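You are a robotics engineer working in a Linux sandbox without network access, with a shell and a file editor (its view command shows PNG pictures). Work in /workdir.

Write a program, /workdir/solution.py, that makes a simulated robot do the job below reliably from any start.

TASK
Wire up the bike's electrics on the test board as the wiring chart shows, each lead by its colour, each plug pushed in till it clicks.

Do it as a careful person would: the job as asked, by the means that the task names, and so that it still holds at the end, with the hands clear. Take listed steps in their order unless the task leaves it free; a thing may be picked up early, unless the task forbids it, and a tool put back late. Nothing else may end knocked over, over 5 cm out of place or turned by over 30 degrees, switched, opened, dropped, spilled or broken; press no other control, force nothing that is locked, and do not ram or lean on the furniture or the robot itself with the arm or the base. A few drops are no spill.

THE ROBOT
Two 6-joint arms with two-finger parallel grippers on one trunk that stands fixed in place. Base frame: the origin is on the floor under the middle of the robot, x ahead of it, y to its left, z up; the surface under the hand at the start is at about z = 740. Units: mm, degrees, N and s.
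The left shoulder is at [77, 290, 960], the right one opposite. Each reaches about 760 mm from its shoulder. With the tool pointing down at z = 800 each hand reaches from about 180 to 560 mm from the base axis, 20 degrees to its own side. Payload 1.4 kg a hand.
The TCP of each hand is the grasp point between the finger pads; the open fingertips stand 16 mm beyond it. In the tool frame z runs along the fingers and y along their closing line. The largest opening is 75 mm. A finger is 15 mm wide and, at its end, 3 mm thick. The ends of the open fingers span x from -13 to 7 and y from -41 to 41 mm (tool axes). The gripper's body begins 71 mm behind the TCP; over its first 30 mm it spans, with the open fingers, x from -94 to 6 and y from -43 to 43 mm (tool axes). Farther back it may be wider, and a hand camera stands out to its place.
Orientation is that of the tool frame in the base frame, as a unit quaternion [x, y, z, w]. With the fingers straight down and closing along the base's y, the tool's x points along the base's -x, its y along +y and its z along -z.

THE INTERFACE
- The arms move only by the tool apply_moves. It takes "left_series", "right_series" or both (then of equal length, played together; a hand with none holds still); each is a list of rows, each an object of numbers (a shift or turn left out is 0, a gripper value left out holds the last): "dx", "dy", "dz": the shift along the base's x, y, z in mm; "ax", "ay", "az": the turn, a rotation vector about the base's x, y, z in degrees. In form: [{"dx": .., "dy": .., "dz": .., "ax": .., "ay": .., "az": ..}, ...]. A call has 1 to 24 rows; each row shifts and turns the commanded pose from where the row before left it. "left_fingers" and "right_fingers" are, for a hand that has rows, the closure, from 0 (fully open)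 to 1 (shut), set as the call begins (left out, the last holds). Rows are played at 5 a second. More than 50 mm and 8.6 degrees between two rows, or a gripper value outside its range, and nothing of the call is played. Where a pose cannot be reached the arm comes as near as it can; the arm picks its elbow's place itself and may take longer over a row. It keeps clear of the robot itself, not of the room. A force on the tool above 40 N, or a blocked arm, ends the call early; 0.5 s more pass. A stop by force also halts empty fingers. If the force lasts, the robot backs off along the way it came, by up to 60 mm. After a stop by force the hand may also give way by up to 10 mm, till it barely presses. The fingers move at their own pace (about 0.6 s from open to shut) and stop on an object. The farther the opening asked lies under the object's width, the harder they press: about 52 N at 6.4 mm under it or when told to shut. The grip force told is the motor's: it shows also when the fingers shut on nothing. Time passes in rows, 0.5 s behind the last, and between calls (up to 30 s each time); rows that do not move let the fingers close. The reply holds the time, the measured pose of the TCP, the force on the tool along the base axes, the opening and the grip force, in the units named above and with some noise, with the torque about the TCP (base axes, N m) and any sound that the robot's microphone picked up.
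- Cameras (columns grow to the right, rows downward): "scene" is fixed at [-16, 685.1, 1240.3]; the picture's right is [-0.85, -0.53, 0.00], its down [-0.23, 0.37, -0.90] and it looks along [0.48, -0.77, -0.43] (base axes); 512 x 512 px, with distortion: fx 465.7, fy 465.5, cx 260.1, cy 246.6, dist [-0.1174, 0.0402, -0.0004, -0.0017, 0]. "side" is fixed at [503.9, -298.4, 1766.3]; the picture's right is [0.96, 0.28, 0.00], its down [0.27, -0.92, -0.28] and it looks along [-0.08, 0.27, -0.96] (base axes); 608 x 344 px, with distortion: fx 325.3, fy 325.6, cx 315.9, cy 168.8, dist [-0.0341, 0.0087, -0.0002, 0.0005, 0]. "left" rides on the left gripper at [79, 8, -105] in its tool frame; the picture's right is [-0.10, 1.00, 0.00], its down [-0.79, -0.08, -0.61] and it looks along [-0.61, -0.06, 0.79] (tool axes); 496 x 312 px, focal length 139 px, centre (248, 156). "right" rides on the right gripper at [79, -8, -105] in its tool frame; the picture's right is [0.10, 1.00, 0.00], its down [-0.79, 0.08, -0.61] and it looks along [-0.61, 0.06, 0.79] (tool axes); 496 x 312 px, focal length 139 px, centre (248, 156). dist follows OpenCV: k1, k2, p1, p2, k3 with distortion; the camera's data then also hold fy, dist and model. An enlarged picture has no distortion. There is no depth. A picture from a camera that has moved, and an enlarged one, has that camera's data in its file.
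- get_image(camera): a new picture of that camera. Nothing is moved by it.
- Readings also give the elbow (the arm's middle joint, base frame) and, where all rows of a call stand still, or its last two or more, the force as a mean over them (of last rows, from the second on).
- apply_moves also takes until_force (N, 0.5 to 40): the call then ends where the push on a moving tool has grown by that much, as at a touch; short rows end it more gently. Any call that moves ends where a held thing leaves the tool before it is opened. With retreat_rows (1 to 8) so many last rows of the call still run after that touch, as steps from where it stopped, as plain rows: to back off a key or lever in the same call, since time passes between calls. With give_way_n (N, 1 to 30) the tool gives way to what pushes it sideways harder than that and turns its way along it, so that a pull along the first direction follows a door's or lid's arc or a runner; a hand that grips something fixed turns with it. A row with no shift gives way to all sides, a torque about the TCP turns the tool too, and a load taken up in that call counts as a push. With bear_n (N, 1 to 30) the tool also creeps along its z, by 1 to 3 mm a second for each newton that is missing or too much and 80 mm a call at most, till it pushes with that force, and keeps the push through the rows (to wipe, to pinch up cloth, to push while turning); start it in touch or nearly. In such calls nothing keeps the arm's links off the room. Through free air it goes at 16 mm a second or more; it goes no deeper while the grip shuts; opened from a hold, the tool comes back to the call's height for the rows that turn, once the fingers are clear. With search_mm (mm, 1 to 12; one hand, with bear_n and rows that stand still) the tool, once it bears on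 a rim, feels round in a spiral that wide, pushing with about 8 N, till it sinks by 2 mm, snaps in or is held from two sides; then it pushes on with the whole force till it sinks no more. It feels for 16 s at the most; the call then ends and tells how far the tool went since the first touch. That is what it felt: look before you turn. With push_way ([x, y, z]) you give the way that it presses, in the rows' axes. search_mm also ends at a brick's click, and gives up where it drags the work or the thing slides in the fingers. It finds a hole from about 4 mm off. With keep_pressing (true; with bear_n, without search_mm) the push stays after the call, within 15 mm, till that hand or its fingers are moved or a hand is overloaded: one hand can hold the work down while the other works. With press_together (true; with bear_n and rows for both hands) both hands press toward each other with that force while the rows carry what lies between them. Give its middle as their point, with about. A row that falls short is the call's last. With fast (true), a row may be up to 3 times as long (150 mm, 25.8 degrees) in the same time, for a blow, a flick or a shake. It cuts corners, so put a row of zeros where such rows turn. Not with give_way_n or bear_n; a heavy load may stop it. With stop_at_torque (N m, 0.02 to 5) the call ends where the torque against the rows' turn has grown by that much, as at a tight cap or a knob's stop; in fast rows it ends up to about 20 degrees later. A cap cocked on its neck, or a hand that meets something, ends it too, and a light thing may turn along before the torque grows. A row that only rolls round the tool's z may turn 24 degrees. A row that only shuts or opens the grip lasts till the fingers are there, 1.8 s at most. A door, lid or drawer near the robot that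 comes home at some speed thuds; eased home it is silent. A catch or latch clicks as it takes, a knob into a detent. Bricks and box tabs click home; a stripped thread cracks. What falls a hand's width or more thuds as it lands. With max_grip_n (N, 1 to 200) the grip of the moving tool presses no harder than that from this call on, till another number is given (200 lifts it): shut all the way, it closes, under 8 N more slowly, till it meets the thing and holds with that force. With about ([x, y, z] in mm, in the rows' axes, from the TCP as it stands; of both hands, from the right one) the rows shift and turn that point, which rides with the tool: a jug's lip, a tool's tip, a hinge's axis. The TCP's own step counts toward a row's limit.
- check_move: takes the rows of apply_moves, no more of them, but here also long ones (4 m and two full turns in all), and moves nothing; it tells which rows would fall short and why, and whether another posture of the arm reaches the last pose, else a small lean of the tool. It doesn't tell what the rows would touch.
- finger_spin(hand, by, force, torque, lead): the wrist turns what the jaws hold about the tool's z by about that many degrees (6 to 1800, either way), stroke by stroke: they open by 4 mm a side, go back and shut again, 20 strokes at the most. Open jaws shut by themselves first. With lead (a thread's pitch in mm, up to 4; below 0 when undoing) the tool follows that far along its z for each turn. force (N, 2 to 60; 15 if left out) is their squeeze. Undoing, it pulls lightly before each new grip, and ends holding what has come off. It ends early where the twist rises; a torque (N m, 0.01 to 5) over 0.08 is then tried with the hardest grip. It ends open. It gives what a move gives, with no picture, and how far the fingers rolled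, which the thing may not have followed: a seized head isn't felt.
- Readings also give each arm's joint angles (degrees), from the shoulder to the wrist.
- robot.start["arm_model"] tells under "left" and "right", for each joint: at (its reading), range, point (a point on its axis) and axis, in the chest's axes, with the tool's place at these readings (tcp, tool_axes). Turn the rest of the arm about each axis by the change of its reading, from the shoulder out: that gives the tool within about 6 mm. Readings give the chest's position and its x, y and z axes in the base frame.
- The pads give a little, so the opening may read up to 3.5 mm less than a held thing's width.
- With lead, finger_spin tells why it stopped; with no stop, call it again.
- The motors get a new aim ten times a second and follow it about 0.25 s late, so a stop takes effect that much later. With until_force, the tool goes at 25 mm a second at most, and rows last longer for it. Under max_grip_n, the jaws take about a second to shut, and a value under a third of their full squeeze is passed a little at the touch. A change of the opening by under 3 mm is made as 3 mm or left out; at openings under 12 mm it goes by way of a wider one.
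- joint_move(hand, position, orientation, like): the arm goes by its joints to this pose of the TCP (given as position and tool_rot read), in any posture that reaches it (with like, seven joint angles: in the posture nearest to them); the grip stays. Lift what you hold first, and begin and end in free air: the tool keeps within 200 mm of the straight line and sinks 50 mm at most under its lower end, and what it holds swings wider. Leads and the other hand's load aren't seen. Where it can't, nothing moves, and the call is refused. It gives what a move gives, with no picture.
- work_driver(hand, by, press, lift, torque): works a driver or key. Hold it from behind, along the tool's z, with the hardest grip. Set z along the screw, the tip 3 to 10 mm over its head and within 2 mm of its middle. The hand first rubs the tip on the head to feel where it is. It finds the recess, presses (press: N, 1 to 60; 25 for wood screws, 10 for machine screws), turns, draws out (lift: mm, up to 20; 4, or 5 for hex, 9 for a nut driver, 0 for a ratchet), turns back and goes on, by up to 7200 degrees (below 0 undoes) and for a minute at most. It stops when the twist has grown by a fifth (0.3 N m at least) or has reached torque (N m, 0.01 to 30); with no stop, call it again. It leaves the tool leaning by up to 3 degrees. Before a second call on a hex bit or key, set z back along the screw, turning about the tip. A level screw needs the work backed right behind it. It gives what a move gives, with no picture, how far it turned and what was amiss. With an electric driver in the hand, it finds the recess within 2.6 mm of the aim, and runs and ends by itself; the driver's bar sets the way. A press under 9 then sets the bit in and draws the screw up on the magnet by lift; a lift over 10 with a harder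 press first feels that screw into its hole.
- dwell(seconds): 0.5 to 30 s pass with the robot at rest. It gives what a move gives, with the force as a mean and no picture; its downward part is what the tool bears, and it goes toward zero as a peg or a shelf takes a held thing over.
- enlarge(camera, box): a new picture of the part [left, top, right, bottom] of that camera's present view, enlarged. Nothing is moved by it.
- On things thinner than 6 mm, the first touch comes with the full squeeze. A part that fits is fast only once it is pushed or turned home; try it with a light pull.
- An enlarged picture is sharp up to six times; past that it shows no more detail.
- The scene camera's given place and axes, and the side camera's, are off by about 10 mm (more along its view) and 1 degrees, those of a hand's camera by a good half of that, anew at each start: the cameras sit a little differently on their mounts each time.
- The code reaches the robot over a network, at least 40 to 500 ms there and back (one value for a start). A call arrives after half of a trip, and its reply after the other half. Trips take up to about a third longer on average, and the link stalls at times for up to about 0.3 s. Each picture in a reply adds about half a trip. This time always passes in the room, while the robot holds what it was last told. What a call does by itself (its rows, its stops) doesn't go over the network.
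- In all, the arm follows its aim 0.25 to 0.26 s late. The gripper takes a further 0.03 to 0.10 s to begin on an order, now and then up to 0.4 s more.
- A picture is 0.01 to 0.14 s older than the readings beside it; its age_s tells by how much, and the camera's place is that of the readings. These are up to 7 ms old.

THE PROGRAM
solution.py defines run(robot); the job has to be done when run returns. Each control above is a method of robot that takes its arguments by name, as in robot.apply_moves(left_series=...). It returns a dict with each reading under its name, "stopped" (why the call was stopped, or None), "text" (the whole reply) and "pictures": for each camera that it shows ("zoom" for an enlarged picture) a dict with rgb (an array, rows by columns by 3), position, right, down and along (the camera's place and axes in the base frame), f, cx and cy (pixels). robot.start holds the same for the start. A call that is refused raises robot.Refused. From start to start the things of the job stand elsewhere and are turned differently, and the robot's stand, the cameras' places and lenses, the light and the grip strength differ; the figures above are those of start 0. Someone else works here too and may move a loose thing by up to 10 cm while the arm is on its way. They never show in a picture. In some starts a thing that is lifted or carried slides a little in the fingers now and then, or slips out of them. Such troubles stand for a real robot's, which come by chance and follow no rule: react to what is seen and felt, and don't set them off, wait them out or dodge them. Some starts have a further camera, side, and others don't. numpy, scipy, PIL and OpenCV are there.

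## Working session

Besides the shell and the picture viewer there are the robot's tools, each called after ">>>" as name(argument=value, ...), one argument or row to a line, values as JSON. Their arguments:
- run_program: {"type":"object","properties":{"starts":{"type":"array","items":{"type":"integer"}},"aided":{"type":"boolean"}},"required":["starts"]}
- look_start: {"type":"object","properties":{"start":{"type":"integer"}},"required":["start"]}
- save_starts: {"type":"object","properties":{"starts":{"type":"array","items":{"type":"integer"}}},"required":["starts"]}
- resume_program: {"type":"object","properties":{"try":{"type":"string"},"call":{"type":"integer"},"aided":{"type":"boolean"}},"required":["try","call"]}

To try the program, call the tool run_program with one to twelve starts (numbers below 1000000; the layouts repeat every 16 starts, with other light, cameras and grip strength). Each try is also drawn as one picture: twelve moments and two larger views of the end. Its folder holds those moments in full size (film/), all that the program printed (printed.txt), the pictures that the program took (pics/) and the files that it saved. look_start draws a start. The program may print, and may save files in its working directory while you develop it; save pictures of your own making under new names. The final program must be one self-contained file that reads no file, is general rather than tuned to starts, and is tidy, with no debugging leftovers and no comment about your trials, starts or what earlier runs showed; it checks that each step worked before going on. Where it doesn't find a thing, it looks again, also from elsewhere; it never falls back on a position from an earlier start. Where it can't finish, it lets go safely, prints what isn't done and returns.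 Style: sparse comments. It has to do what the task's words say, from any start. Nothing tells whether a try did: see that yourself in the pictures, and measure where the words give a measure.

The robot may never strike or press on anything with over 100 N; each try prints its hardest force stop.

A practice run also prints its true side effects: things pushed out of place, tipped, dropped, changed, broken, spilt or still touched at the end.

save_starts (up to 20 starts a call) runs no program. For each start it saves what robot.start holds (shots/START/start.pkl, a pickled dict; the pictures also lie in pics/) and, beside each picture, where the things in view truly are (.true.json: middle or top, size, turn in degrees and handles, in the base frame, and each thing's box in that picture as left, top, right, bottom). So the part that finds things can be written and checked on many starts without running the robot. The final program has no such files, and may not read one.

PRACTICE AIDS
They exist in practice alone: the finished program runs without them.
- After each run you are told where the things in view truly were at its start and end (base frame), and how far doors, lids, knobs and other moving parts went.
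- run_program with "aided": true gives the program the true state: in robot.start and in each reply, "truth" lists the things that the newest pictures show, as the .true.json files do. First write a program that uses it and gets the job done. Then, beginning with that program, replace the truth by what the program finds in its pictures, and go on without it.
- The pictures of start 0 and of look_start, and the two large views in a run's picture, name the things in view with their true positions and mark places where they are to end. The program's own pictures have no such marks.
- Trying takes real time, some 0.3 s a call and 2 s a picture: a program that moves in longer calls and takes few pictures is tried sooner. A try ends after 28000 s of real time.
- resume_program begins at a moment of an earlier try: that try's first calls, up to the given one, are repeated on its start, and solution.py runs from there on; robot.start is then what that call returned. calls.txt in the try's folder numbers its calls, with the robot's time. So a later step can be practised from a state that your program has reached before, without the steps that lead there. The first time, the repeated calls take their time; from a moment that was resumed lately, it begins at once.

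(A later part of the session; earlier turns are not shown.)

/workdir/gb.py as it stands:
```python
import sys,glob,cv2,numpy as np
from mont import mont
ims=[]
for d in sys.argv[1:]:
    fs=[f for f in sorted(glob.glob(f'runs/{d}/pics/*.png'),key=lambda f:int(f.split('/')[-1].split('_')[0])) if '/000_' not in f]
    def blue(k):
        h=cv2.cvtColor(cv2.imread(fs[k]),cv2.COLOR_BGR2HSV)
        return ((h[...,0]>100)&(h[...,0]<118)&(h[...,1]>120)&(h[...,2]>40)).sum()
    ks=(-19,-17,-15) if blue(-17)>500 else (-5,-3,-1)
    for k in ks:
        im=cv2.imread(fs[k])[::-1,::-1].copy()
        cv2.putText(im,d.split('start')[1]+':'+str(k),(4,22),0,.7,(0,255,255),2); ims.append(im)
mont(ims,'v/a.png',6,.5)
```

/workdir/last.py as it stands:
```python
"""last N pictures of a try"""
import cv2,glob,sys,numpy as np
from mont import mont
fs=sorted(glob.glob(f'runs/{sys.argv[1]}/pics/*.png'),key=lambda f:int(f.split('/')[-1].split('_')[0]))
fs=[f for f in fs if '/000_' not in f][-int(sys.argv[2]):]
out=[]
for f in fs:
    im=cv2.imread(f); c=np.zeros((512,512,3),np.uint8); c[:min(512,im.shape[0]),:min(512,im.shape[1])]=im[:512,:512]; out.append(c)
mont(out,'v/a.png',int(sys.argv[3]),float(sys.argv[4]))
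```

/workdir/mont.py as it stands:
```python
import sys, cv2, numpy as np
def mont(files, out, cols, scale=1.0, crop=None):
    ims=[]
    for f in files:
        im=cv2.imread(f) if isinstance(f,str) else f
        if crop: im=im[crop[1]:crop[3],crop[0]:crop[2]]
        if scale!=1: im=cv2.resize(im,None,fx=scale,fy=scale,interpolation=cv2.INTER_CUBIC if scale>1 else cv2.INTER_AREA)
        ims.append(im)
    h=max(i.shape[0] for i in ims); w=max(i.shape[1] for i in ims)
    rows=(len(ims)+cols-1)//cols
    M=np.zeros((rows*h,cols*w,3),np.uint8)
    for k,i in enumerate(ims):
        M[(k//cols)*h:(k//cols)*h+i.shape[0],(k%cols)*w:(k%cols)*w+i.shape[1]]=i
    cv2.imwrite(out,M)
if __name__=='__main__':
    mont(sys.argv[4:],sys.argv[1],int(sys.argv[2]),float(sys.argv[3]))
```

View /workdir/v/a.png

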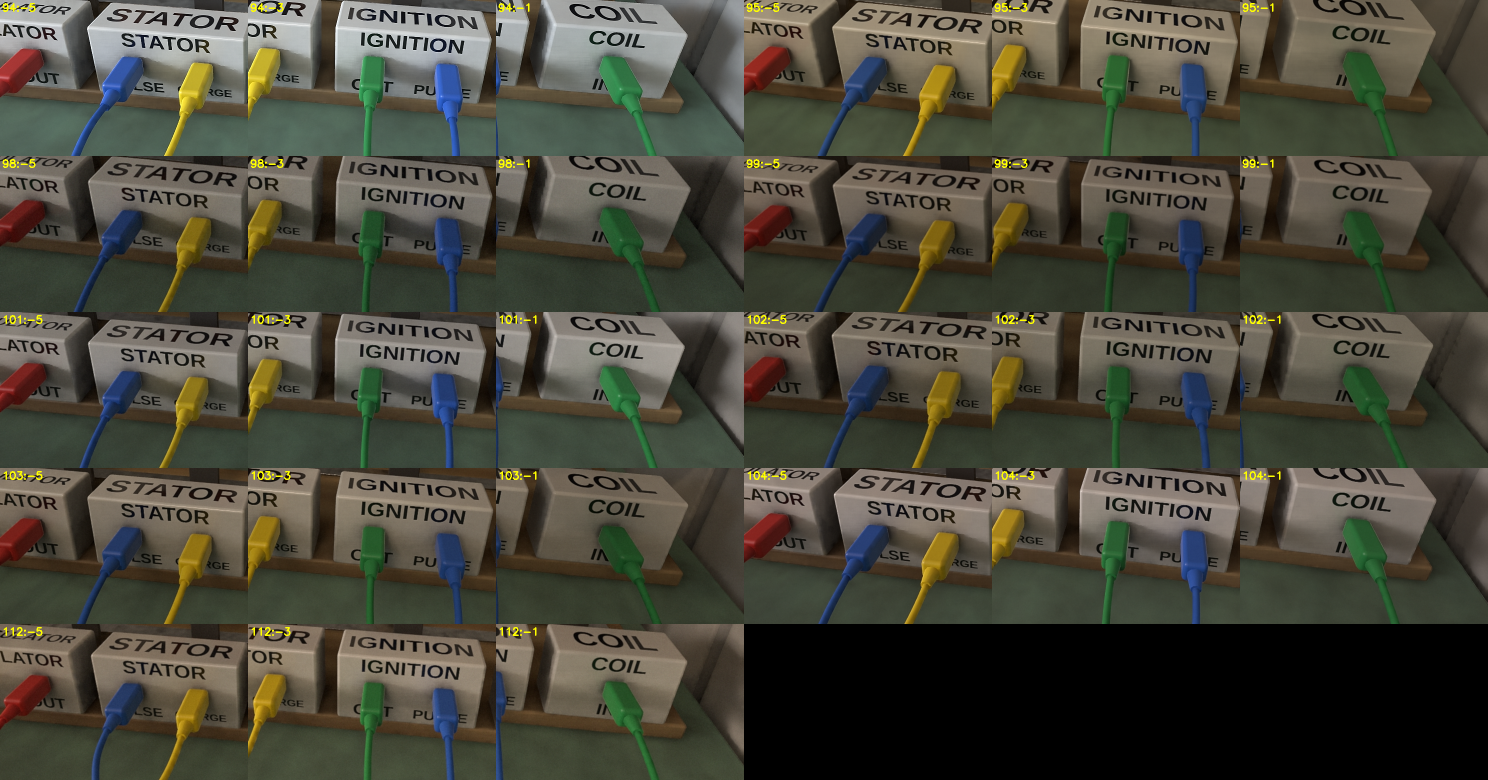

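>>> run_program(
  starts=[105,106,107,109,110,111,113,114,115,116,117,118],
  aided=false,
)

```text
start 105: the program ran to its end; ended at 757 s after 484 calls; force stops 0; side effects: none; picture: runs/058_start105/film.png
truly, at the start (base frame, mm): white lead middle [342.0, 54.0, 742.0]; white plug middle [450.0, 80.0, 746.0], turned -88.0 degrees; white plug middle [454.0, 40.0, 746.0], turned -91.0 degrees; purple lead middle [377.0, -309.0, 742.0]; purple plug middle [489.0, -304.0, 746.0], turned -100.0 degrees; purple plug middle [481.0, -352.0, 746.0], turned -100.0 degrees; orange lead middle [363.0, 309.0, 742.0]; orange plug middle [476.0, 317.0, 746.0], turned -98.0 degrees; orange plug middle [469.0, 270.0, 746.0], turned -98.0 degrees; red lead middle [388.0, -187.0, 742.0]; red plug middle [500.0, -174.0, 746.0], turned -96.0 degrees; red plug middle [495.0, -222.0, 746.0], turned -96.0 degrees; yellow lead middle [345.0, 123.0, 742.0]; yellow plug middle [450.0, 174.0, 746.0], turned -73.0 degrees; yellow plug middle [454.0, 129.0, 746.0], turned -76.0 degrees; blue lead middle [333.0, -421.0, 742.0]
truly, at the end (base frame, mm): white lead middle [439.0, 156.0, 757.0]; white plug middle [529.0, 278.0, 778.0], turned -90.0 degrees; white plug middle [529.0, 34.0, 778.0], turned -90.0 degrees; purple lead middle [421.0, 154.0, 760.0]; purple plug middle [529.0, 188.0, 778.0], turned -90.0 degrees; purple plug middle [529.0, 120.0, 778.0], turned -90.0 degrees; orange lead middle [425.0, 4.0, 758.0]; orange plug middle [529.0, 77.0, 778.0], turned -90.0 degrees; orange plug middle [529.0, -70.0, 778.0], turned -90.0 degrees; red lead middle [425.0, -101.0, 758.0]; red plug middle [529.0, -27.0, 778.0], turned -91.0 degrees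; red plug middle [529.0, -178.0, 778.0], turned -90.0 degrees; yellow lead middle [425.0, -210.0, 758.0]; yellow plug middle [529.0, -135.0, 778.0], turned -90.0 degrees; yellow plug middle [529.0, -283.0, 778.0], turned -89.0 degrees; blue lead middle [425.0, -315.0, 759.0]
All leads are plugged in.

start 106: the program ran to its end; ended at 846 s after 476 calls; force stops 0; side effects: none; picture: runs/058_start106/film.png
truly, at the start (base frame, mm): white lead middle [340.0, 152.0, 742.0]; white plug middle [451.0, 173.0, 746.0], turned -91.0 degrees; white plug middle [450.0, 125.0, 746.0], turned -92.0 degrees; purple lead middle [245.0, -276.0, 742.0]; purple plug middle [344.0, -222.0, 746.0], turned -74.0 degrees; purple plug middle [358.0, -268.0, 746.0], turned -74.0 degrees; orange lead middle [297.0, 385.0, 742.0]; orange plug middle [409.0, 388.0, 746.0], turned -101.0 degrees; orange plug middle [401.0, 340.0, 746.0], turned -101.0 degrees; red lead middle [280.0, -112.0, 742.0]; red plug middle [389.0, -80.0, 746.0], turned -86.0 degrees; red plug middle [392.0, -128.0, 746.0], turned -86.0 degrees; yellow lead middle [324.0, 301.0, 742.0]; yellow plug middle [434.0, 274.0, 746.0], turned -116.0 degrees; yellow plug middle [413.0, 231.0, 746.0], turned -116.0 degrees; blue lead middle [309.0, -352.0, 742.0]
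truly, at the end (base frame, mm): white lead middle [389.0, 256.0, 757.0]; white plug middle [479.0, 378.0, 778.0], turned -90.0 degrees; white plug middle [479.0, 134.0, 777.0], turned -91.0 degrees; purple lead middle [371.0, 251.0, 758.0]; purple plug middle [479.0, 287.0, 778.0], turned -90.0 degrees; purple plug middle [479.0, 220.0, 778.0], turned -90.0 degrees; orange lead middle [375.0, 105.0, 758.0]; orange plug middle [479.0, 177.0, 778.0], turned -91.0 degrees; orange plug middle [479.0, 30.0, 777.0], turned -90.0 degrees; red lead middle [375.0, -3.0, 757.0]; red plug middle [479.0, 73.0, 778.0], turned -90.0 degrees; red plug middle [479.0, -78.0, 778.0], turned -89.0 degrees; yellow lead middle [375.0, -109.0, 759.0]; yellow plug middle [479.0, -35.0, 778.0], turned -90.0 degrees; yellow plug middle [479.0, -184.0, 779.0], turned -90.0 degrees; blue lead middle [374.0, -215.0, 758.0]
All leads are plugged in.

start 107: the program ran to its end; ended at 1050 s after 613 calls; force stops 0; side effects: none; picture: runs/058_start107/film.png
truly, at the start (base frame, mm): white lead middle [385.0, 16.0, 742.0]; white plug middle [498.0, 23.0, 746.0], turned -98.0 degrees; white plug middle [491.0, -24.0, 746.0], turned -99.0 degrees; purple lead middle [263.0, -410.0, 742.0]; purple plug middle [339.0, -324.0, 746.0], turned -53.0 degrees; purple plug middle [364.0, -363.0, 746.0], turned -54.0 degrees; orange lead middle [385.0, 295.0, 742.0]; orange plug middle [500.0, 282.0, 746.0], turned -115.0 degrees; orange plug middle [479.0, 238.0, 746.0], turned -115.0 degrees; red lead middle [383.0, -229.0, 742.0]; red plug middle [494.0, -205.0, 746.0], turned -90.0 degrees; red plug middle [494.0, -253.0, 746.0], turned -90.0 degrees; yellow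 lead middle [393.0, 124.0, 742.0]; yellow plug middle [503.0, 148.0, 746.0], turned -90.0 degrees; yellow plug middle [504.0, 100.0, 746.0], turned -90.0 degrees; blue lead middle [338.0, -464.0, 744.0]
truly, at the end (base frame, mm): white lead middle [440.0, 105.0, 757.0]; white plug middle [529.0, 228.0, 778.0], turned -90.0 degrees; white plug middle [529.0, -16.0, 778.0], turned -90.0 degrees; purple lead middle [430.0, 124.0, 769.0]; purple plug middle [529.0, 138.0, 778.0], turned 90.0 degrees; purple plug middle [529.0, 70.0, 779.0], turned 148.0 degrees; orange lead middle [425.0, -51.0, 759.0]; orange plug middle [529.0, 27.0, 778.0], turned -90.0 degrees; orange plug middle [529.0, -120.0, 778.0], turned -90.0 degrees; red lead middle [425.0, -153.0, 757.0]; red plug middle [529.0, -77.0, 777.0], turned -89.0 degrees; red plug middle [529.0, -228.0, 778.0], turned -90.0 degrees; yellow lead middle [425.0, -262.0, 757.0]; yellow plug middle [529.0, -185.0, 778.0], turned -90.0 degrees; yellow plug middle [529.0, -333.0, 777.0], turned -90.0 degrees; blue lead middle [424.0, -365.0, 758.0]
All leads are plugged in.

start 109: the program ran to its end; ended at 902 s after 566 calls; force stops 0; side effects: none; picture: runs/058_start109/film.png
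truly, at the start (base frame, mm): white lead middle [341.0, 23.0, 742.0]; white plug middle [451.0, 33.0, 746.0], turned -97.0 degrees; white plug middle [452.0, -9.0, 746.0], turned -94.0 degrees; purple lead middle [280.0, -234.0, 742.0]; purple plug middle [388.0, -267.0, 746.0], turned -119.0 degrees; purple plug middle [365.0, -309.0, 746.0], turned -119.0 degrees; orange lead middle [350.0, 254.0, 742.0]; orange plug middle [453.0, 298.0, 746.0], turned -79.0 degrees; orange plug middle [463.0, 251.0, 746.0], turned -79.0 degrees; red lead middle [279.0, -124.0, 743.0]; red plug middle [394.0, -104.0, 746.0], turned -93.0 degrees; red plug middle [384.0, -149.0, 746.0], turned -85.0 degrees; yellow lead middle [347.0, 75.0, 744.0]; yellow plug middle [451.0, 120.0, 746.0], turned -74.0 degrees; yellow plug middle [457.0, 80.0, 746.0], turned -75.0 degrees; blue lead middle [303.0, -470.0, 742.0]
truly, at the end (base frame, mm): white lead middle [438.0, 156.0, 764.0]; white plug middle [529.0, 278.0, 779.0], turned -89.0 degrees; white plug middle [529.0, 34.0, 778.0], turned -90.0 degrees; purple lead middle [421.0, 152.0, 758.0]; purple plug middle [529.0, 188.0, 778.0], turned -90.0 degrees; purple plug middle [529.0, 120.0, 778.0], turned -90.0 degrees; orange lead middle [425.0, 3.0, 759.0]; orange plug middle [529.0, 77.0, 778.0], turned -90.0 degrees; orange plug middle [529.0, -70.0, 778.0], turned -90.0 degrees; red lead middle [425.0, -102.0, 758.0]; red plug middle [529.0, -27.0, 777.0], turned -90.0 degrees; red plug middle [529.0, -178.0, 778.0], turned -90.0 degrees; yellow lead middle [425.0, -210.0, 758.0]; yellow plug middle [529.0, -135.0, 777.0], turned -89.0 degrees; yellow plug middle [529.0, -283.0, 778.0], turned -90.0 degrees; blue lead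 middle [424.0, -314.0, 759.0]
All leads are plugged in.

start 110: the program ran to its end; ended at 728 s after 499 calls; force stops 0; side effects: none; picture: runs/058_start110/film.png
truly, at the start (base frame, mm): white lead middle [320.0, 92.0, 743.0]; white plug middle [429.0, 66.0, 746.0], turned -109.0 degrees; white plug middle [410.0, 24.0, 746.0], turned -116.0 degrees; purple lead middle [327.0, -388.0, 744.0]; purple plug middle [426.0, -330.0, 746.0], turned -71.0 degrees; purple plug middle [437.0, -377.0, 746.0], turned -75.0 degrees; orange lead middle [363.0, 201.0, 742.0]; orange plug middle [462.0, 257.0, 746.0], turned -73.0 degrees; orange plug middle [476.0, 211.0, 746.0], turned -73.0 degrees; red lead middle [293.0, -147.0, 742.0]; red plug middle [406.0, -160.0, 746.0], turned -109.0 degrees; red plug middle [390.0, -206.0, 746.0], turned -109.0 degrees; yellow lead middle [360.0, 129.0, 743.0]; yellow plug middle [471.0, 152.0, 746.0], turned -91.0 degrees; yellow plug middle [469.0, 102.0, 746.0], turned -92.0 degrees; blue lead middle [306.0, -455.0, 743.0]
truly, at the end (base frame, mm): white lead middle [439.0, 156.0, 760.0]; white plug middle [529.0, 278.0, 779.0], turned -89.0 degrees; white plug middle [529.0, 34.0, 778.0], turned -90.0 degrees; purple lead middle [421.0, 151.0, 757.0]; purple plug middle [529.0, 187.0, 778.0], turned -90.0 degrees; purple plug middle [529.0, 120.0, 778.0], turned -90.0 degrees; orange lead middle [425.0, 1.0, 758.0]; orange plug middle [529.0, 77.0, 778.0], turned -90.0 degrees; orange plug middle [529.0, -70.0, 777.0], turned -90.0 degrees; red lead middle [425.0, -102.0, 758.0]; red plug middle [529.0, -27.0, 779.0], turned -90.0 degrees; red plug middle [529.0, -178.0, 778.0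], turned -90.0 degrees; yellow lead middle [425.0, -210.0, 758.0]; yellow plug middle [529.0, -135.0, 778.0], turned -89.0 degrees; yellow plug middle [529.0, -284.0, 778.0], turned -90.0 degrees; blue lead middle [425.0, -317.0, 763.0]
All leads are plugged in.

start 111: the program ran to its end; ended at 812 s after 469 calls; force stops 1, the hardest at 40 N; side effects: none; picture: runs/058_start111/film.png
truly, at the start (base frame, mm): white lead middle [322.0, 73.0, 742.0]; white plug middle [431.0, 100.0, 746.0], turned -88.0 degrees; white plug middle [433.0, 52.0, 746.0], turned -88.0 degrees; purple lead middle [300.0, -290.0, 742.0]; purple plug middle [412.0, -272.0, 746.0], turned -93.0 degrees; purple plug middle [409.0, -320.0, 746.0], turned -93.0 degrees; orange lead middle [327.0, 376.0, 742.0]; orange plug middle [437.0, 351.0, 746.0], turned -115.0 degrees; orange plug middle [417.0, 307.0, 746.0], turned -115.0 degrees; red lead middle [270.0, -112.0, 742.0]; red plug middle [382.0, -126.0, 746.0], turned -110.0 degrees; red plug middle [366.0, -171.0, 746.0], turned -110.0 degrees; yellow lead middle [309.0, 161.0, 742.0]; yellow plug middle [408.0, 216.0, 746.0], turned -73.0 degrees; yellow plug middle [422.0, 170.0, 746.0], turned -73.0 degrees; blue lead middle [282.0, -377.0, 742.0]
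truly, at the end (base frame, mm): white lead middle [388.0, 207.0, 763.0]; white plug middle [479.0, 328.0, 777.0], turned -90.0 degrees; white plug middle [479.0, 84.0, 777.0], turned -90.0 degrees; purple lead middle [371.0, 206.0, 757.0]; purple plug middle [479.0, 238.0, 778.0], turned -90.0 degrees; purple plug middle [479.0, 170.0, 778.0], turned -90.0 degrees; orange lead middle [375.0, 53.0, 759.0]; orange plug middle [479.0, 127.0, 778.0], turned -90.0 degrees; orange plug middle [479.0, -20.0, 778.0], turned -90.0 degrees; red lead middle [375.0, -51.0, 758.0]; red plug middle [479.0, 23.0, 778.0], turned -90.0 degrees; red plug middle [479.0, -128.0, 778.0], turned -90.0 degrees; yellow lead middle [375.0, -159.0, 758.0]; yellow plug middle [479.0, -85.0, 778.0], turned -90.0 degrees; yellow plug middle [479.0, -233.0, 778.0], turned -90.0 degrees; blue lead middle [375.0, -266.0, 759.0]
All leads are plugged in.

start 113: the program ran to its end; ended at 826 s after 473 calls; force stops 0; side effects: none; picture: runs/058_start113/film.png
truly, at the start (base frame, mm): white lead middle [330.0, 78.0, 742.0]; white plug middle [443.0, 66.0, 746.0], turned -108.0 degrees; white plug middle [428.0, 20.0, 746.0], turned -108.0 degrees; purple lead middle [253.0, -332.0, 741.0]; purple plug middle [360.0, -289.0, 746.0], turned -78.0 degrees; purple plug middle [362.0, -333.0, 747.0], turned -75.0 degrees; orange lead middle [347.0, 297.0, 742.0]; orange plug middle [460.0, 296.0, 746.0], turned -103.0 degrees; orange plug middle [449.0, 249.0, 746.0], turned -103.0 degrees; red lead middle [285.0, -168.0, 743.0]; red plug middle [381.0, -159.0, 747.0], turned -111.0 degrees; red plug middle [406.0, -205.0, 746.0], turned -95.0 degrees; yellow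 lead middle [336.0, 180.0, 742.0]; yellow plug middle [447.0, 201.0, 746.0], turned -91.0 degrees; yellow plug middle [446.0, 153.0, 746.0], turned -91.0 degrees; blue lead middle [337.0, -384.0, 743.0]
truly, at the end (base frame, mm): white lead middle [439.0, 156.0, 758.0]; white plug middle [529.0, 278.0, 778.0], turned -90.0 degrees; white plug middle [529.0, 34.0, 778.0], turned -90.0 degrees; purple lead middle [421.0, 157.0, 759.0]; purple plug middle [529.0, 188.0, 778.0], turned -90.0 degrees; purple plug middle [529.0, 120.0, 778.0], turned -90.0 degrees; orange lead middle [425.0, 4.0, 761.0]; orange plug middle [529.0, 77.0, 778.0], turned -90.0 degrees; orange plug middle [529.0, -70.0, 779.0], turned -90.0 degrees; red lead middle [425.0, -103.0, 760.0]; red plug middle [529.0, -178.0, 777.0], turned 90.0 degrees; red plug middle [529.0, -27.0, 778.0], turned 90.0 degrees; yellow lead middle [425.0, -211.0, 758.0]; yellow plug middle [529.0, -135.0, 778.0], turned -90.0 degrees; yellow plug middle [529.0, -283.0, 778.0], turned -90.0 degrees; blue lead middle [424.0, -316.0, 758.0]
All leads are plugged in.

start 114: the program ran to its end; ended at 828 s after 512 calls; force stops 1, the hardest at 40 N; side effects: none; picture: runs/058_start114/film.png
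truly, at the start (base frame, mm): white lead middle [311.0, 81.0, 742.0]; white plug middle [419.0, 112.0, 746.0], turned -86.0 degrees; white plug middle [423.0, 65.0, 746.0], turned -86.0 degrees; purple lead middle [275.0, -198.0, 742.0]; purple plug middle [387.0, -187.0, 746.0], turned -97.0 degrees; purple plug middle [382.0, -235.0, 746.0], turned -97.0 degrees; orange lead middle [321.0, 379.0, 742.0]; orange plug middle [430.0, 407.0, 746.0], turned -88.0 degrees; orange plug middle [432.0, 359.0, 746.0], turned -88.0 degrees; red lead middle [335.0, -38.0, 743.0]; red plug middle [448.0, -53.0, 746.0], turned -104.0 degrees; red plug middle [431.0, -97.0, 746.0], turned -110.0 degrees; yellow lead middle [336.0, 229.0, 742.0]; yellow plug middle [438.0, 279.0, 746.0], turned -76.0 degrees; yellow plug middle [449.0, 232.0, 746.0], turned -76.0 degrees; blue lead middle [304.0, -281.0, 742.0]
truly, at the end (base frame, mm): white lead middle [388.0, 257.0, 763.0]; white plug middle [479.0, 378.0, 778.0], turned -90.0 degrees; white plug middle [479.0, 134.0, 778.0], turned -90.0 degrees; purple lead middle [371.0, 256.0, 758.0]; purple plug middle [479.0, 288.0, 778.0], turned -90.0 degrees; purple plug middle [479.0, 220.0, 778.0], turned -90.0 degrees; orange lead middle [375.0, 104.0, 757.0]; orange plug middle [479.0, 177.0, 778.0], turned -90.0 degrees; orange plug middle [479.0, 30.0, 778.0], turned -91.0 degrees; red lead middle [374.0, -4.0, 758.0]; red plug middle [479.0, 73.0, 777.0], turned -89.0 degrees; red plug middle [479.0, -78.0, 778.0], turned -90.0 degrees; yellow lead middle [375.0, -112.0, 757.0]; yellow plug middle [479.0, -35.0, 778.0], turned -89.0 degrees; yellow plug middle [479.0, -183.0, 778.0], turned -90.0 degrees; blue lead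 middle [374.0, -215.0, 759.0]
All leads are plugged in.

start 115: the program ran to its end; ended at 736 s after 497 calls; force stops 0; side effects: none; picture: runs/058_start115/film.png
truly, at the start (base frame, mm): white lead middle [333.0, 119.0, 742.0]; white plug middle [447.0, 116.0, 746.0], turned -104.0 degrees; white plug middle [435.0, 70.0, 746.0], turned -104.0 degrees; purple lead middle [289.0, -325.0, 743.0]; purple plug middle [368.0, -244.0, 746.0], turned -57.0 degrees; purple plug middle [395.0, -284.0, 747.0], turned -57.0 degrees; orange lead middle [372.0, 310.0, 742.0]; orange plug middle [483.0, 342.0, 746.0], turned -86.0 degrees; orange plug middle [481.0, 293.0, 746.0], turned -84.0 degrees; red lead middle [327.0, -129.0, 742.0]; red plug middle [440.0, -131.0, 746.0], turned -103.0 degrees; red plug middle [430.0, -178.0, 746.0], turned -103.0 degrees; yellow lead middle [320.0, 233.0, 742.0]; yellow plug middle [425.0, 220.0, 746.0], turned -110.0 degrees; yellow plug middle [423.0, 178.0, 746.0], turned -115.0 degrees; blue lead middle [370.0, -375.0, 742.0]
truly, at the end (base frame, mm): white lead middle [438.0, 204.0, 764.0]; white plug middle [529.0, 328.0, 778.0], turned -90.0 degrees; white plug middle [529.0, 84.0, 777.0], turned -89.0 degrees; purple lead middle [421.0, 201.0, 758.0]; purple plug middle [529.0, 238.0, 779.0], turned -90.0 degrees; purple plug middle [529.0, 170.0, 778.0], turned -90.0 degrees; orange lead middle [425.0, 55.0, 758.0]; orange plug middle [529.0, 127.0, 778.0], turned -90.0 degrees; orange plug middle [529.0, -20.0, 778.0], turned -91.0 degrees; red lead middle [425.0, -52.0, 757.0]; red plug middle [529.0, 23.0, 778.0], turned -90.0 degrees; red plug middle [529.0, -128.0, 778.0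], turned -90.0 degrees; yellow lead middle [425.0, -160.0, 758.0]; yellow plug middle [529.0, -85.0, 778.0], turned -89.0 degrees; yellow plug middle [529.0, -233.0, 778.0], turned -90.0 degrees; blue lead middle [424.0, -265.0, 758.0]
All leads are plugged in.

start 116: the program ran to its end; ended at 692 s after 469 calls; force stops 0; side effects: none; picture: runs/058_start116/film.png
truly, at the start (base frame, mm): white lead middle [296.0, -27.0, 742.0]; white plug middle [402.0, 15.0, 746.0], turned -81.0 degrees; white plug middle [409.0, -32.0, 746.0], turned -81.0 degrees; purple lead middle [257.0, -363.0, 742.0]; purple plug middle [368.0, -341.0, 746.0], turned -91.0 degrees; purple plug middle [367.0, -389.0, 746.0], turned -91.0 degrees; orange lead middle [265.0, 209.0, 742.0]; orange plug middle [377.0, 221.0, 746.0], turned -96.0 degrees; orange plug middle [372.0, 173.0, 746.0], turned -96.0 degrees; red lead middle [316.0, -214.0, 742.0]; red plug middle [429.0, -217.0, 746.0], turned -103.0 degrees; red plug middle [418.0, -263.0, 746.0], turned -103.0 degrees; yellow lead middle [280.0, 129.0, 742.0]; yellow plug middle [393.0, 128.0, 746.0], turned -103.0 degrees; yellow plug middle [382.0, 81.0, 746.0], turned -103.0 degrees; blue lead middle [312.0, -480.0, 742.0]
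truly, at the end (base frame, mm): white lead middle [388.0, 105.0, 762.0]; white plug middle [479.0, 228.0, 778.0], turned -90.0 degrees; white plug middle [479.0, -16.0, 778.0], turned -90.0 degrees; purple lead middle [371.0, 102.0, 757.0]; purple plug middle [479.0, 138.0, 778.0], turned -90.0 degrees; purple plug middle [479.0, 70.0, 778.0], turned -90.0 degrees; orange lead middle [375.0, -47.0, 757.0]; orange plug middle [479.0, 27.0, 778.0], turned -90.0 degrees; orange plug middle [479.0, -120.0, 778.0], turned -90.0 degrees; red lead middle [374.0, -154.0, 759.0]; red plug middle [479.0, -77.0, 777.0], turned -90.0 degrees; red plug middle [479.0, -228.0, 778.0], turned -90.0 degrees; yellow lead middle [375.0, -259.0, 758.0]; yellow plug middle [479.0, -185.0, 779.0], turned -90.0 degrees; yellow plug middle [479.0, -333.0, 778.0], turned -90.0 degrees; blue lead middle [374.0, -366.0, 758.0]
All leads are plugged in.

start 117: the program ran to its end; ended at 684 s after 469 calls; force stops 0; side effects: none; picture: runs/058_start117/film.png
truly, at the start (base frame, mm): white lead middle [336.0, 169.0, 742.0]; white plug middle [449.0, 155.0, 746.0], turned -110.0 degrees; white plug middle [432.0, 110.0, 746.0], turned -110.0 degrees; purple lead middle [395.0, -161.0, 742.0]; purple plug middle [498.0, -206.0, 746.0], turned -125.0 degrees; purple plug middle [470.0, -245.0, 746.0], turned -125.0 degrees; orange lead middle [384.0, 396.0, 742.0]; orange plug middle [497.0, 385.0, 746.0], turned -108.0 degrees; orange plug middle [482.0, 339.0, 746.0], turned -108.0 degrees; red lead middle [252.0, -28.0, 741.0]; red plug middle [364.0, -45.0, 746.0], turned -110.0 degrees; red plug middle [348.0, -90.0, 746.0], turned -110.0 degrees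; yellow lead middle [336.0, 240.0, 742.0]; yellow plug middle [448.0, 258.0, 746.0], turned -92.0 degrees; yellow plug middle [445.0, 210.0, 746.0], turned -93.0 degrees; blue lead middle [349.0, -337.0, 742.0]
truly, at the end (base frame, mm): white lead middle [438.0, 255.0, 762.0]; white plug middle [529.0, 379.0, 777.0], turned -91.0 degrees; white plug middle [529.0, 134.0, 778.0], turned -91.0 degrees; purple lead middle [421.0, 256.0, 757.0]; purple plug middle [529.0, 288.0, 778.0], turned -90.0 degrees; purple plug middle [529.0, 220.0, 778.0], turned -90.0 degrees; orange lead middle [425.0, 105.0, 758.0]; orange plug middle [529.0, 177.0, 778.0], turned -90.0 degrees; orange plug middle [529.0, 30.0, 779.0], turned -90.0 degrees; red lead middle [425.0, -2.0, 757.0]; red plug middle [529.0, 73.0, 778.0], turned -91.0 degrees; red plug middle [529.0, -78.0, 777.0], turned -90.0 degrees; yellow lead middle [425.0, -108.0, 758.0]; yellow plug middle [529.0, -35.0, 778.0], turned -90.0 degrees; yellow plug middle [529.0, -183.0, 778.0], turned -90.0 degrees; blue lead middle [425.0, -215.0, 756.0]
All leads are plugged in.

start 118: the program ran to its end; ended at 868 s after 553 calls; force stops 0; side effects: none; picture: runs/058_start118/film.png
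truly, at the start (base frame, mm): white lead middle [384.0, -28.0, 742.0]; white plug middle [472.0, 44.0, 746.0], turned -63.0 degrees; white plug middle [494.0, 1.0, 746.0], turned -63.0 degrees; purple lead middle [308.0, -252.0, 742.0]; purple plug middle [414.0, -214.0, 746.0], turned -83.0 degrees; purple plug middle [420.0, -262.0, 746.0], turned -83.0 degrees; orange lead middle [349.0, 329.0, 742.0]; orange plug middle [459.0, 305.0, 746.0], turned -115.0 degrees; orange plug middle [439.0, 261.0, 746.0], turned -115.0 degrees; red lead middle [368.0, -178.0, 742.0]; red plug middle [478.0, -150.0, 746.0], turned -88.0 degrees; red plug middle [479.0, -198.0, 746.0], turned -88.0 degrees; yellow lead middle [355.0, 128.0, 742.0]; yellow plug middle [467.0, 139.0, 746.0], turned -96.0 degrees; yellow plug middle [462.0, 92.0, 746.0], turned -96.0 degrees; blue lead middle [385.0, -382.0, 742.0]
truly, at the end (base frame, mm): white lead middle [438.0, 156.0, 762.0]; white plug middle [529.0, 278.0, 778.0], turned -90.0 degrees; white plug middle [529.0, 34.0, 778.0], turned -90.0 degrees; purple lead middle [421.0, 155.0, 757.0]; purple plug middle [529.0, 188.0, 778.0], turned -90.0 degrees; purple plug middle [529.0, 120.0, 778.0], turned -90.0 degrees; orange lead middle [424.0, 7.0, 759.0]; orange plug middle [529.0, 78.0, 778.0], turned -91.0 degrees; orange plug middle [529.0, -69.0, 778.0], turned -93.0 degrees; red lead middle [425.0, -104.0, 757.0]; red plug middle [529.0, -27.0, 777.0], turned -89.0 degrees; red plug middle [529.0, -178.0, 778.0], turned -90.0 degrees; yellow lead middle [425.0, -212.0, 758.0]; yellow plug middle [529.0, -135.0, 778.0], turned -90.0 degrees; yellow plug middle [529.0, -283.0, 777.0], turned -89.0 degrees; blue lead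 middle [425.0, -315.0, 757.0]
All leads are plugged in.
```

```bash
cd /workdir && python3 last.py 058_start107 20 5 .5 && cp v/a.png v/b.png && python3 last.py 058_start113 20 5 .5; sed -n 1,80p solution.py; grep -n -i -E "roll|key|flip|upside" solution.py | head -40
```

```text
"""Wires the test board: reads the chart, then plugs each lead into the two sockets of its colour."""
import collections
import contextlib
import copy
import itertools

import cv2
import numpy as np
from scipy import ndimage
from scipy.optimize import least_squares
from scipy.signal import find_peaks
from scipy.spatial.transform import Rotation

HANDS = ('left', 'right')
SIDE = {'left': 1, 'right': -1}
UP = np.array([0., 0., 1.])
WIDTH, HEIGHT = 496, 312
FOCAL = 138.8
BENCH = 740.

# The board: sockets along its front, from the lamp's end.
SOCKETS = np.array([0, 90.3, 157.8, 200.75, 243.75, 305, 348, 413.25, 456.25, 518.9, 561.9, 624.4, 667.4, 742.3])
SOCKET_HEIGHT = 38.
HOLE_RADIUS = 3.25
WALL_GAP = 85.
# The fingertip corner that the hand camera sees outermost: x, y beyond the pad, z (tool frame).
TIP = np.array([6.5, 3.2, 14.7])
TOE = np.array([5.6, 0., 15.6])


class Trouble(Exception):
    """A step did not work out."""


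class Lagging(Trouble):
    """Something holds an arm back from its aim."""


def unit(v):
    return v / np.linalg.norm(v, axis=-1, keepdims=True)


def rot(vector):
    return Rotation.from_rotvec(vector).as_matrix()


def rot_log(matrix):
    return Rotation.from_matrix(matrix).as_rotvec()


def turn(axis, degrees):
    return rot(np.eye(3)['xyz'.index(axis)] * np.radians(degrees))


def wrap(degrees):
    return (degrees + 180) % 360 - 180


def heading(v):
    return np.degrees(np.arctan2(v[1], v[0]))


def way(degrees):
    return np.array([np.cos(np.radians(degrees)), np.sin(np.radians(degrees)), 0.])


def pose(position, axes):
    out = np.zeros(np.shape(axes)[:-2] + (4, 4))
    out[..., :3, :3], out[..., :3, 3], out[..., 3, 3] = axes, position, 1
    return out


def nudge(six):
    return pose(six[:3], rot(np.radians(six[3:6])))


def difference(a, b):
    return np.r_[a[:3, 3] - b[:3, 3], np.degrees(rot_log(a[:3, :3] @ b[:3, :3].T))]


498:    for a, b in zip(hull, np.roll(hull, -1)):
539:    within, beyond = np.roll(shade, 5, 1), np.roll(shade, -6, 1)
541:    trust = np.maximum(trust * (.6 + .4 * np.roll(mat, -6, 1)), (1 - np.roll(mat, 5, 1)) * np.roll(mat, -6, 1))
544:    peak = (slope >= np.roll(slope, 1, 1)) & (slope > np.roll(slope, -1, 1))
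673:    best = max(shares, key=shares.get)
716:        fits += [fit_plug([view], colour, guess @ nudge([0, 0, lift, roll, dip, 0]), lying(table, 8.), 5.)
717:                 for lift, roll, dip in ((2, 0, 10), (4, 0, 20), (2, 30, 0), (2, -30, 0))]
720:    return max(fits + [level], key=lambda fit: fit[1])
742:    for plug in sorted(found, key=lambda p: -p.score):
937:            hitch = self.reading['stopped'] or next((key for key in self.reading if 'out of reach' in key), None)
1123:            seen, share = max(others + [(seen, share)], key=lambda pair: pair[1])
1421:        plugs = sorted([p for p in self.loose if p.colour == colour and p.score > sure], key=lambda p: -p.score)
1540:        colours = sorted(self.open_colours(), key=rank)
1545:        return min(orders, key=lambda order: sum(burial[pair] for pair in itertools.combinations(order, 2)))[0]
1595:        return [grip[1:] for grip in sorted(grips, key=lambda grip: grip[0]) if self.untried(grip[1], 1)]
1603:            arms = sorted(self.arms, key=lambda arm: -arm.side * cord[1, 3])
1604:            senses = sorted([cord, cord @ nudge([0, 0, 0, 0, 0, 180])], key=lambda sense: -sense[0, 0])
1639:        return min(options, key=lambda option: option[0])[1:] if options else None
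1723:            arms = sorted(self.arms, key=lambda arm: -arm.side * hole[1])
```

View /workdir/v/b.png

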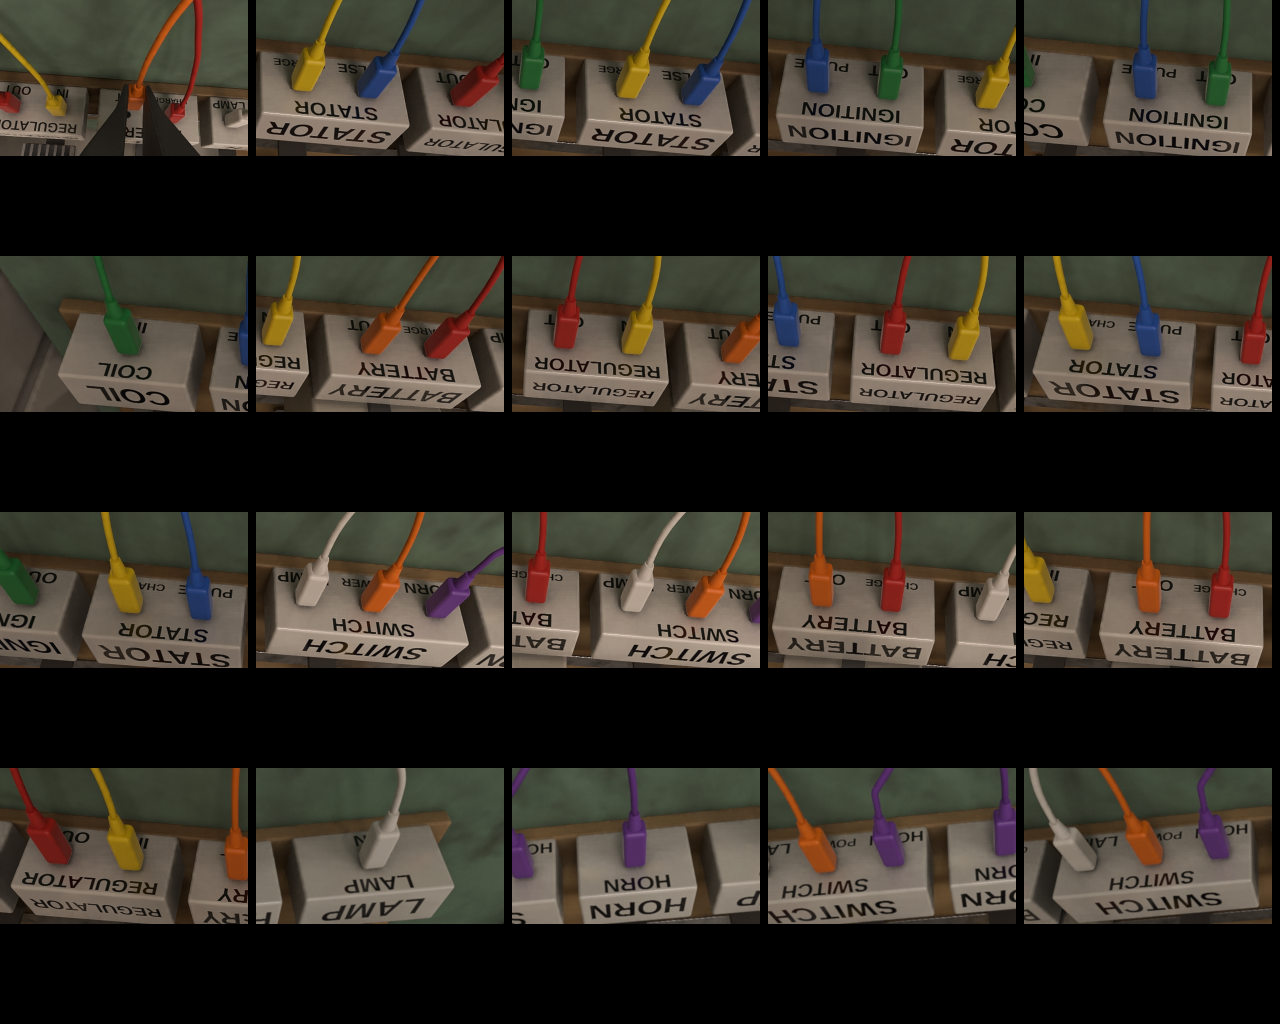

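View /workdir/v/a.png

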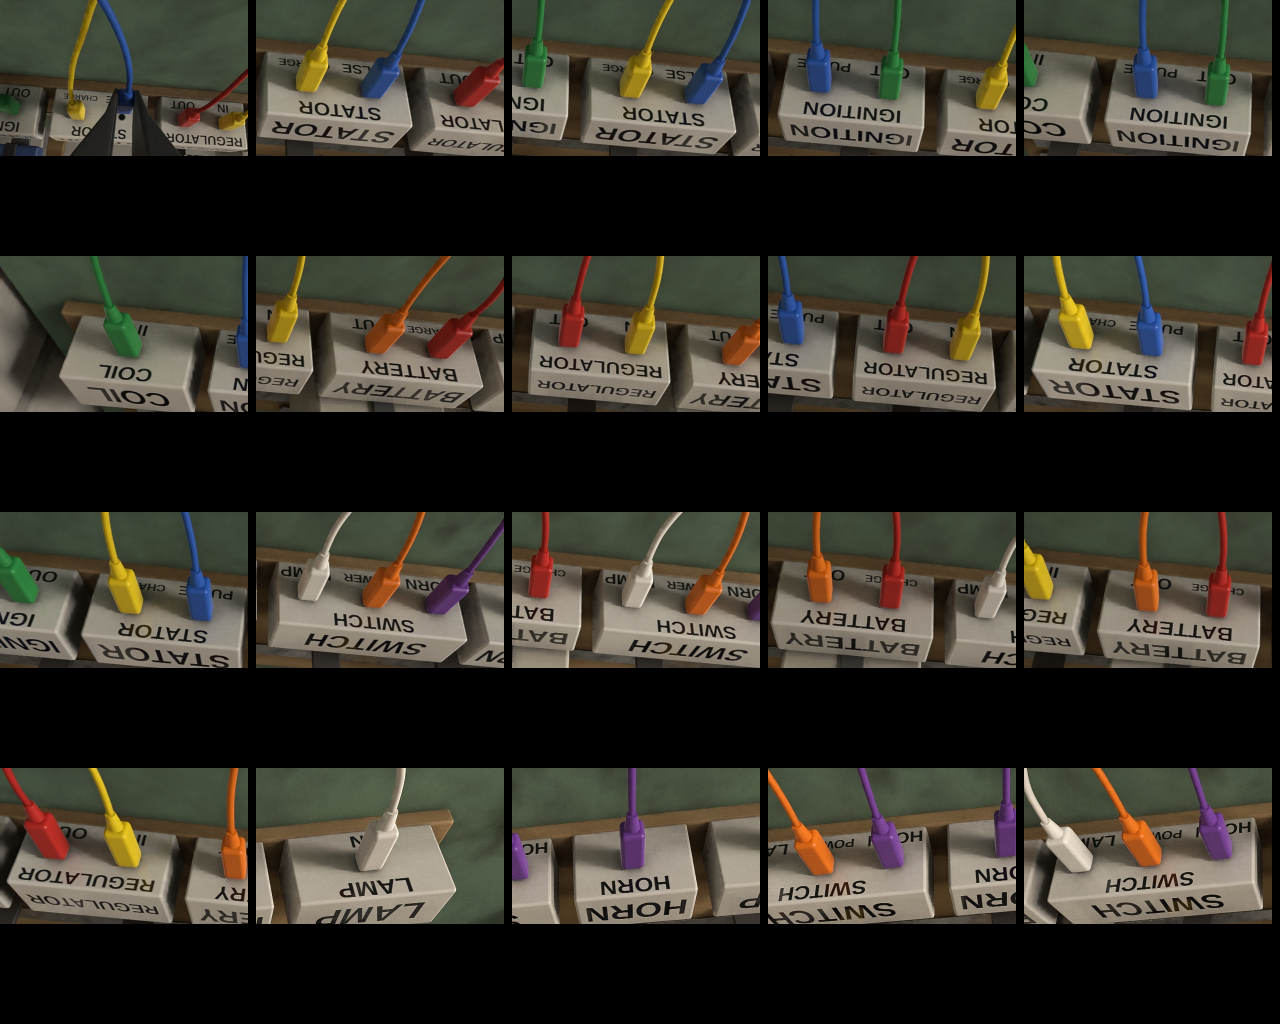

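```bash
cd /workdir && grep -n -i -E "click|sound|thud" solution.py; sed -n 1690,1765p solution.py; python3 gb.py 058_start105 058_start106 058_start109 058_start110 058_start111 058_start114 058_start115 058_start116 058_start117 058_start118
```

```text
891:        """Presses a point of the tool along a direction and a little downward, in spite of the soft wrist. Tells if it clicked.
1294:        """Pushes a plug that has entered its socket, bearing down the more the hand rides up. Tells if it clicked."""
1298:            clicked = arm.push(start, pin, ahead, loads, dip)
1300:            if clicked:
1308:        """Feels the held plug into a socket and pushes it home. Tells if it clicked."""
1318:            clicked = arm.push(arm.aim, pin, ahead, PROBE, DIP)
1321:            if not clicked and not astray and depth > (2.3 if number == 0 else .5):
1322:                clicked, hits = self.drive(arm, aim, PUSHES), hits + 1
1323:            if clicked:
1338:        """Lets go of a plug that is jammed in its socket, so that it straightens, and pushes it afresh. Tells if it clicked."""
1376:        clicked = self.drive(arm, self.world.sockets()[socket], pushes)
1378:        return clicked
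                raise Trouble(f'the {colour} plug did not go in')
            self.setbacks[colour], self.missed = 0, []

    def reseat(self, socket):
        """Pushes a plug that stands out; if that was tried, a cord may be pinched behind it."""
        self.current = self.chart[socket]
        self.pressed[socket] += 1
        if self.pressed[socket] == 2:
            self.scan(self.world.sockets()[socket, 1])
            self.take_out(socket)
            self.make_way(socket)
        else:
            self.press_home(self.served[socket][0], socket, PUSHES[:1])

    def recover(self, colour):
        """Lays down what is held and frees the hands."""
        for arm in self.arms:
            if arm not in self.parked:
                with contextlib.suppress(Trouble):
                    if self.held is not None and self.open_sockets(colour):
                        self.still_holds(arm)
                        self.put_down(arm, colour)
                with contextlib.suppress(Trouble):
                    if arm.opening < 20 and arm.tool[2, 3] > BENCH + 65:
                        self.lower(arm, self.world.board[0] - 130, arm.tool[1, 3])
                with contextlib.suppress(Trouble):
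                    if arm.opening < 20 or arm.tool[2, 3] < BENCH + 65:
                        self.let_go(arm)
        self.held = None

    def prepare(self):
        self.chart = self.survey()
        for socket, hole in enumerate(self.world.sockets()):
            arms = sorted(self.arms, key=lambda arm: -arm.side * hole[1])
            self.served[socket] = [arm for arm in arms if self.serves(arm, socket)] or arms[:1]
        for y in self.world.sockets()[[11, 7, 2], 1]:
            self.scan(y)

    def work(self):
        self.prepare()
        for _ in range(MOVES):
            try:
                if self.rig.popped or not self.open_colours():
                    self.proud = self.check()
                    if not self.open_colours():
                        due = [socket for socket in self.proud if self.pressed[socket] < 3]
                        if not due:
                            break
                        for socket in due:
                            self.reseat(socket)
                        continue
                self.current = self.next_colour()
                self.advance(self.current)
            except Trouble as trouble:
                self.setbacks[self.current] += 1
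                self.recover(self.current)


def run(robot):
    job = Wiring(robot)
    try:
        job.work()
    except Trouble as trouble:
        print('Stopped:', trouble)
    for arm in job.arms:
        with contextlib.suppress(Trouble):
            if job.chart is not None:
                job.park(arm)
    if job.chart is None:
        print('Not done: no lead is plugged in.')
    elif job.open_colours():
        print('Not done:', ', '.join(job.open_colours()))
    elif job.proud:
        print('Not pushed fully home:', ', '.join(job.chart[socket] for socket in job.proud))
    else:
        print('All leads are plugged in.')
```

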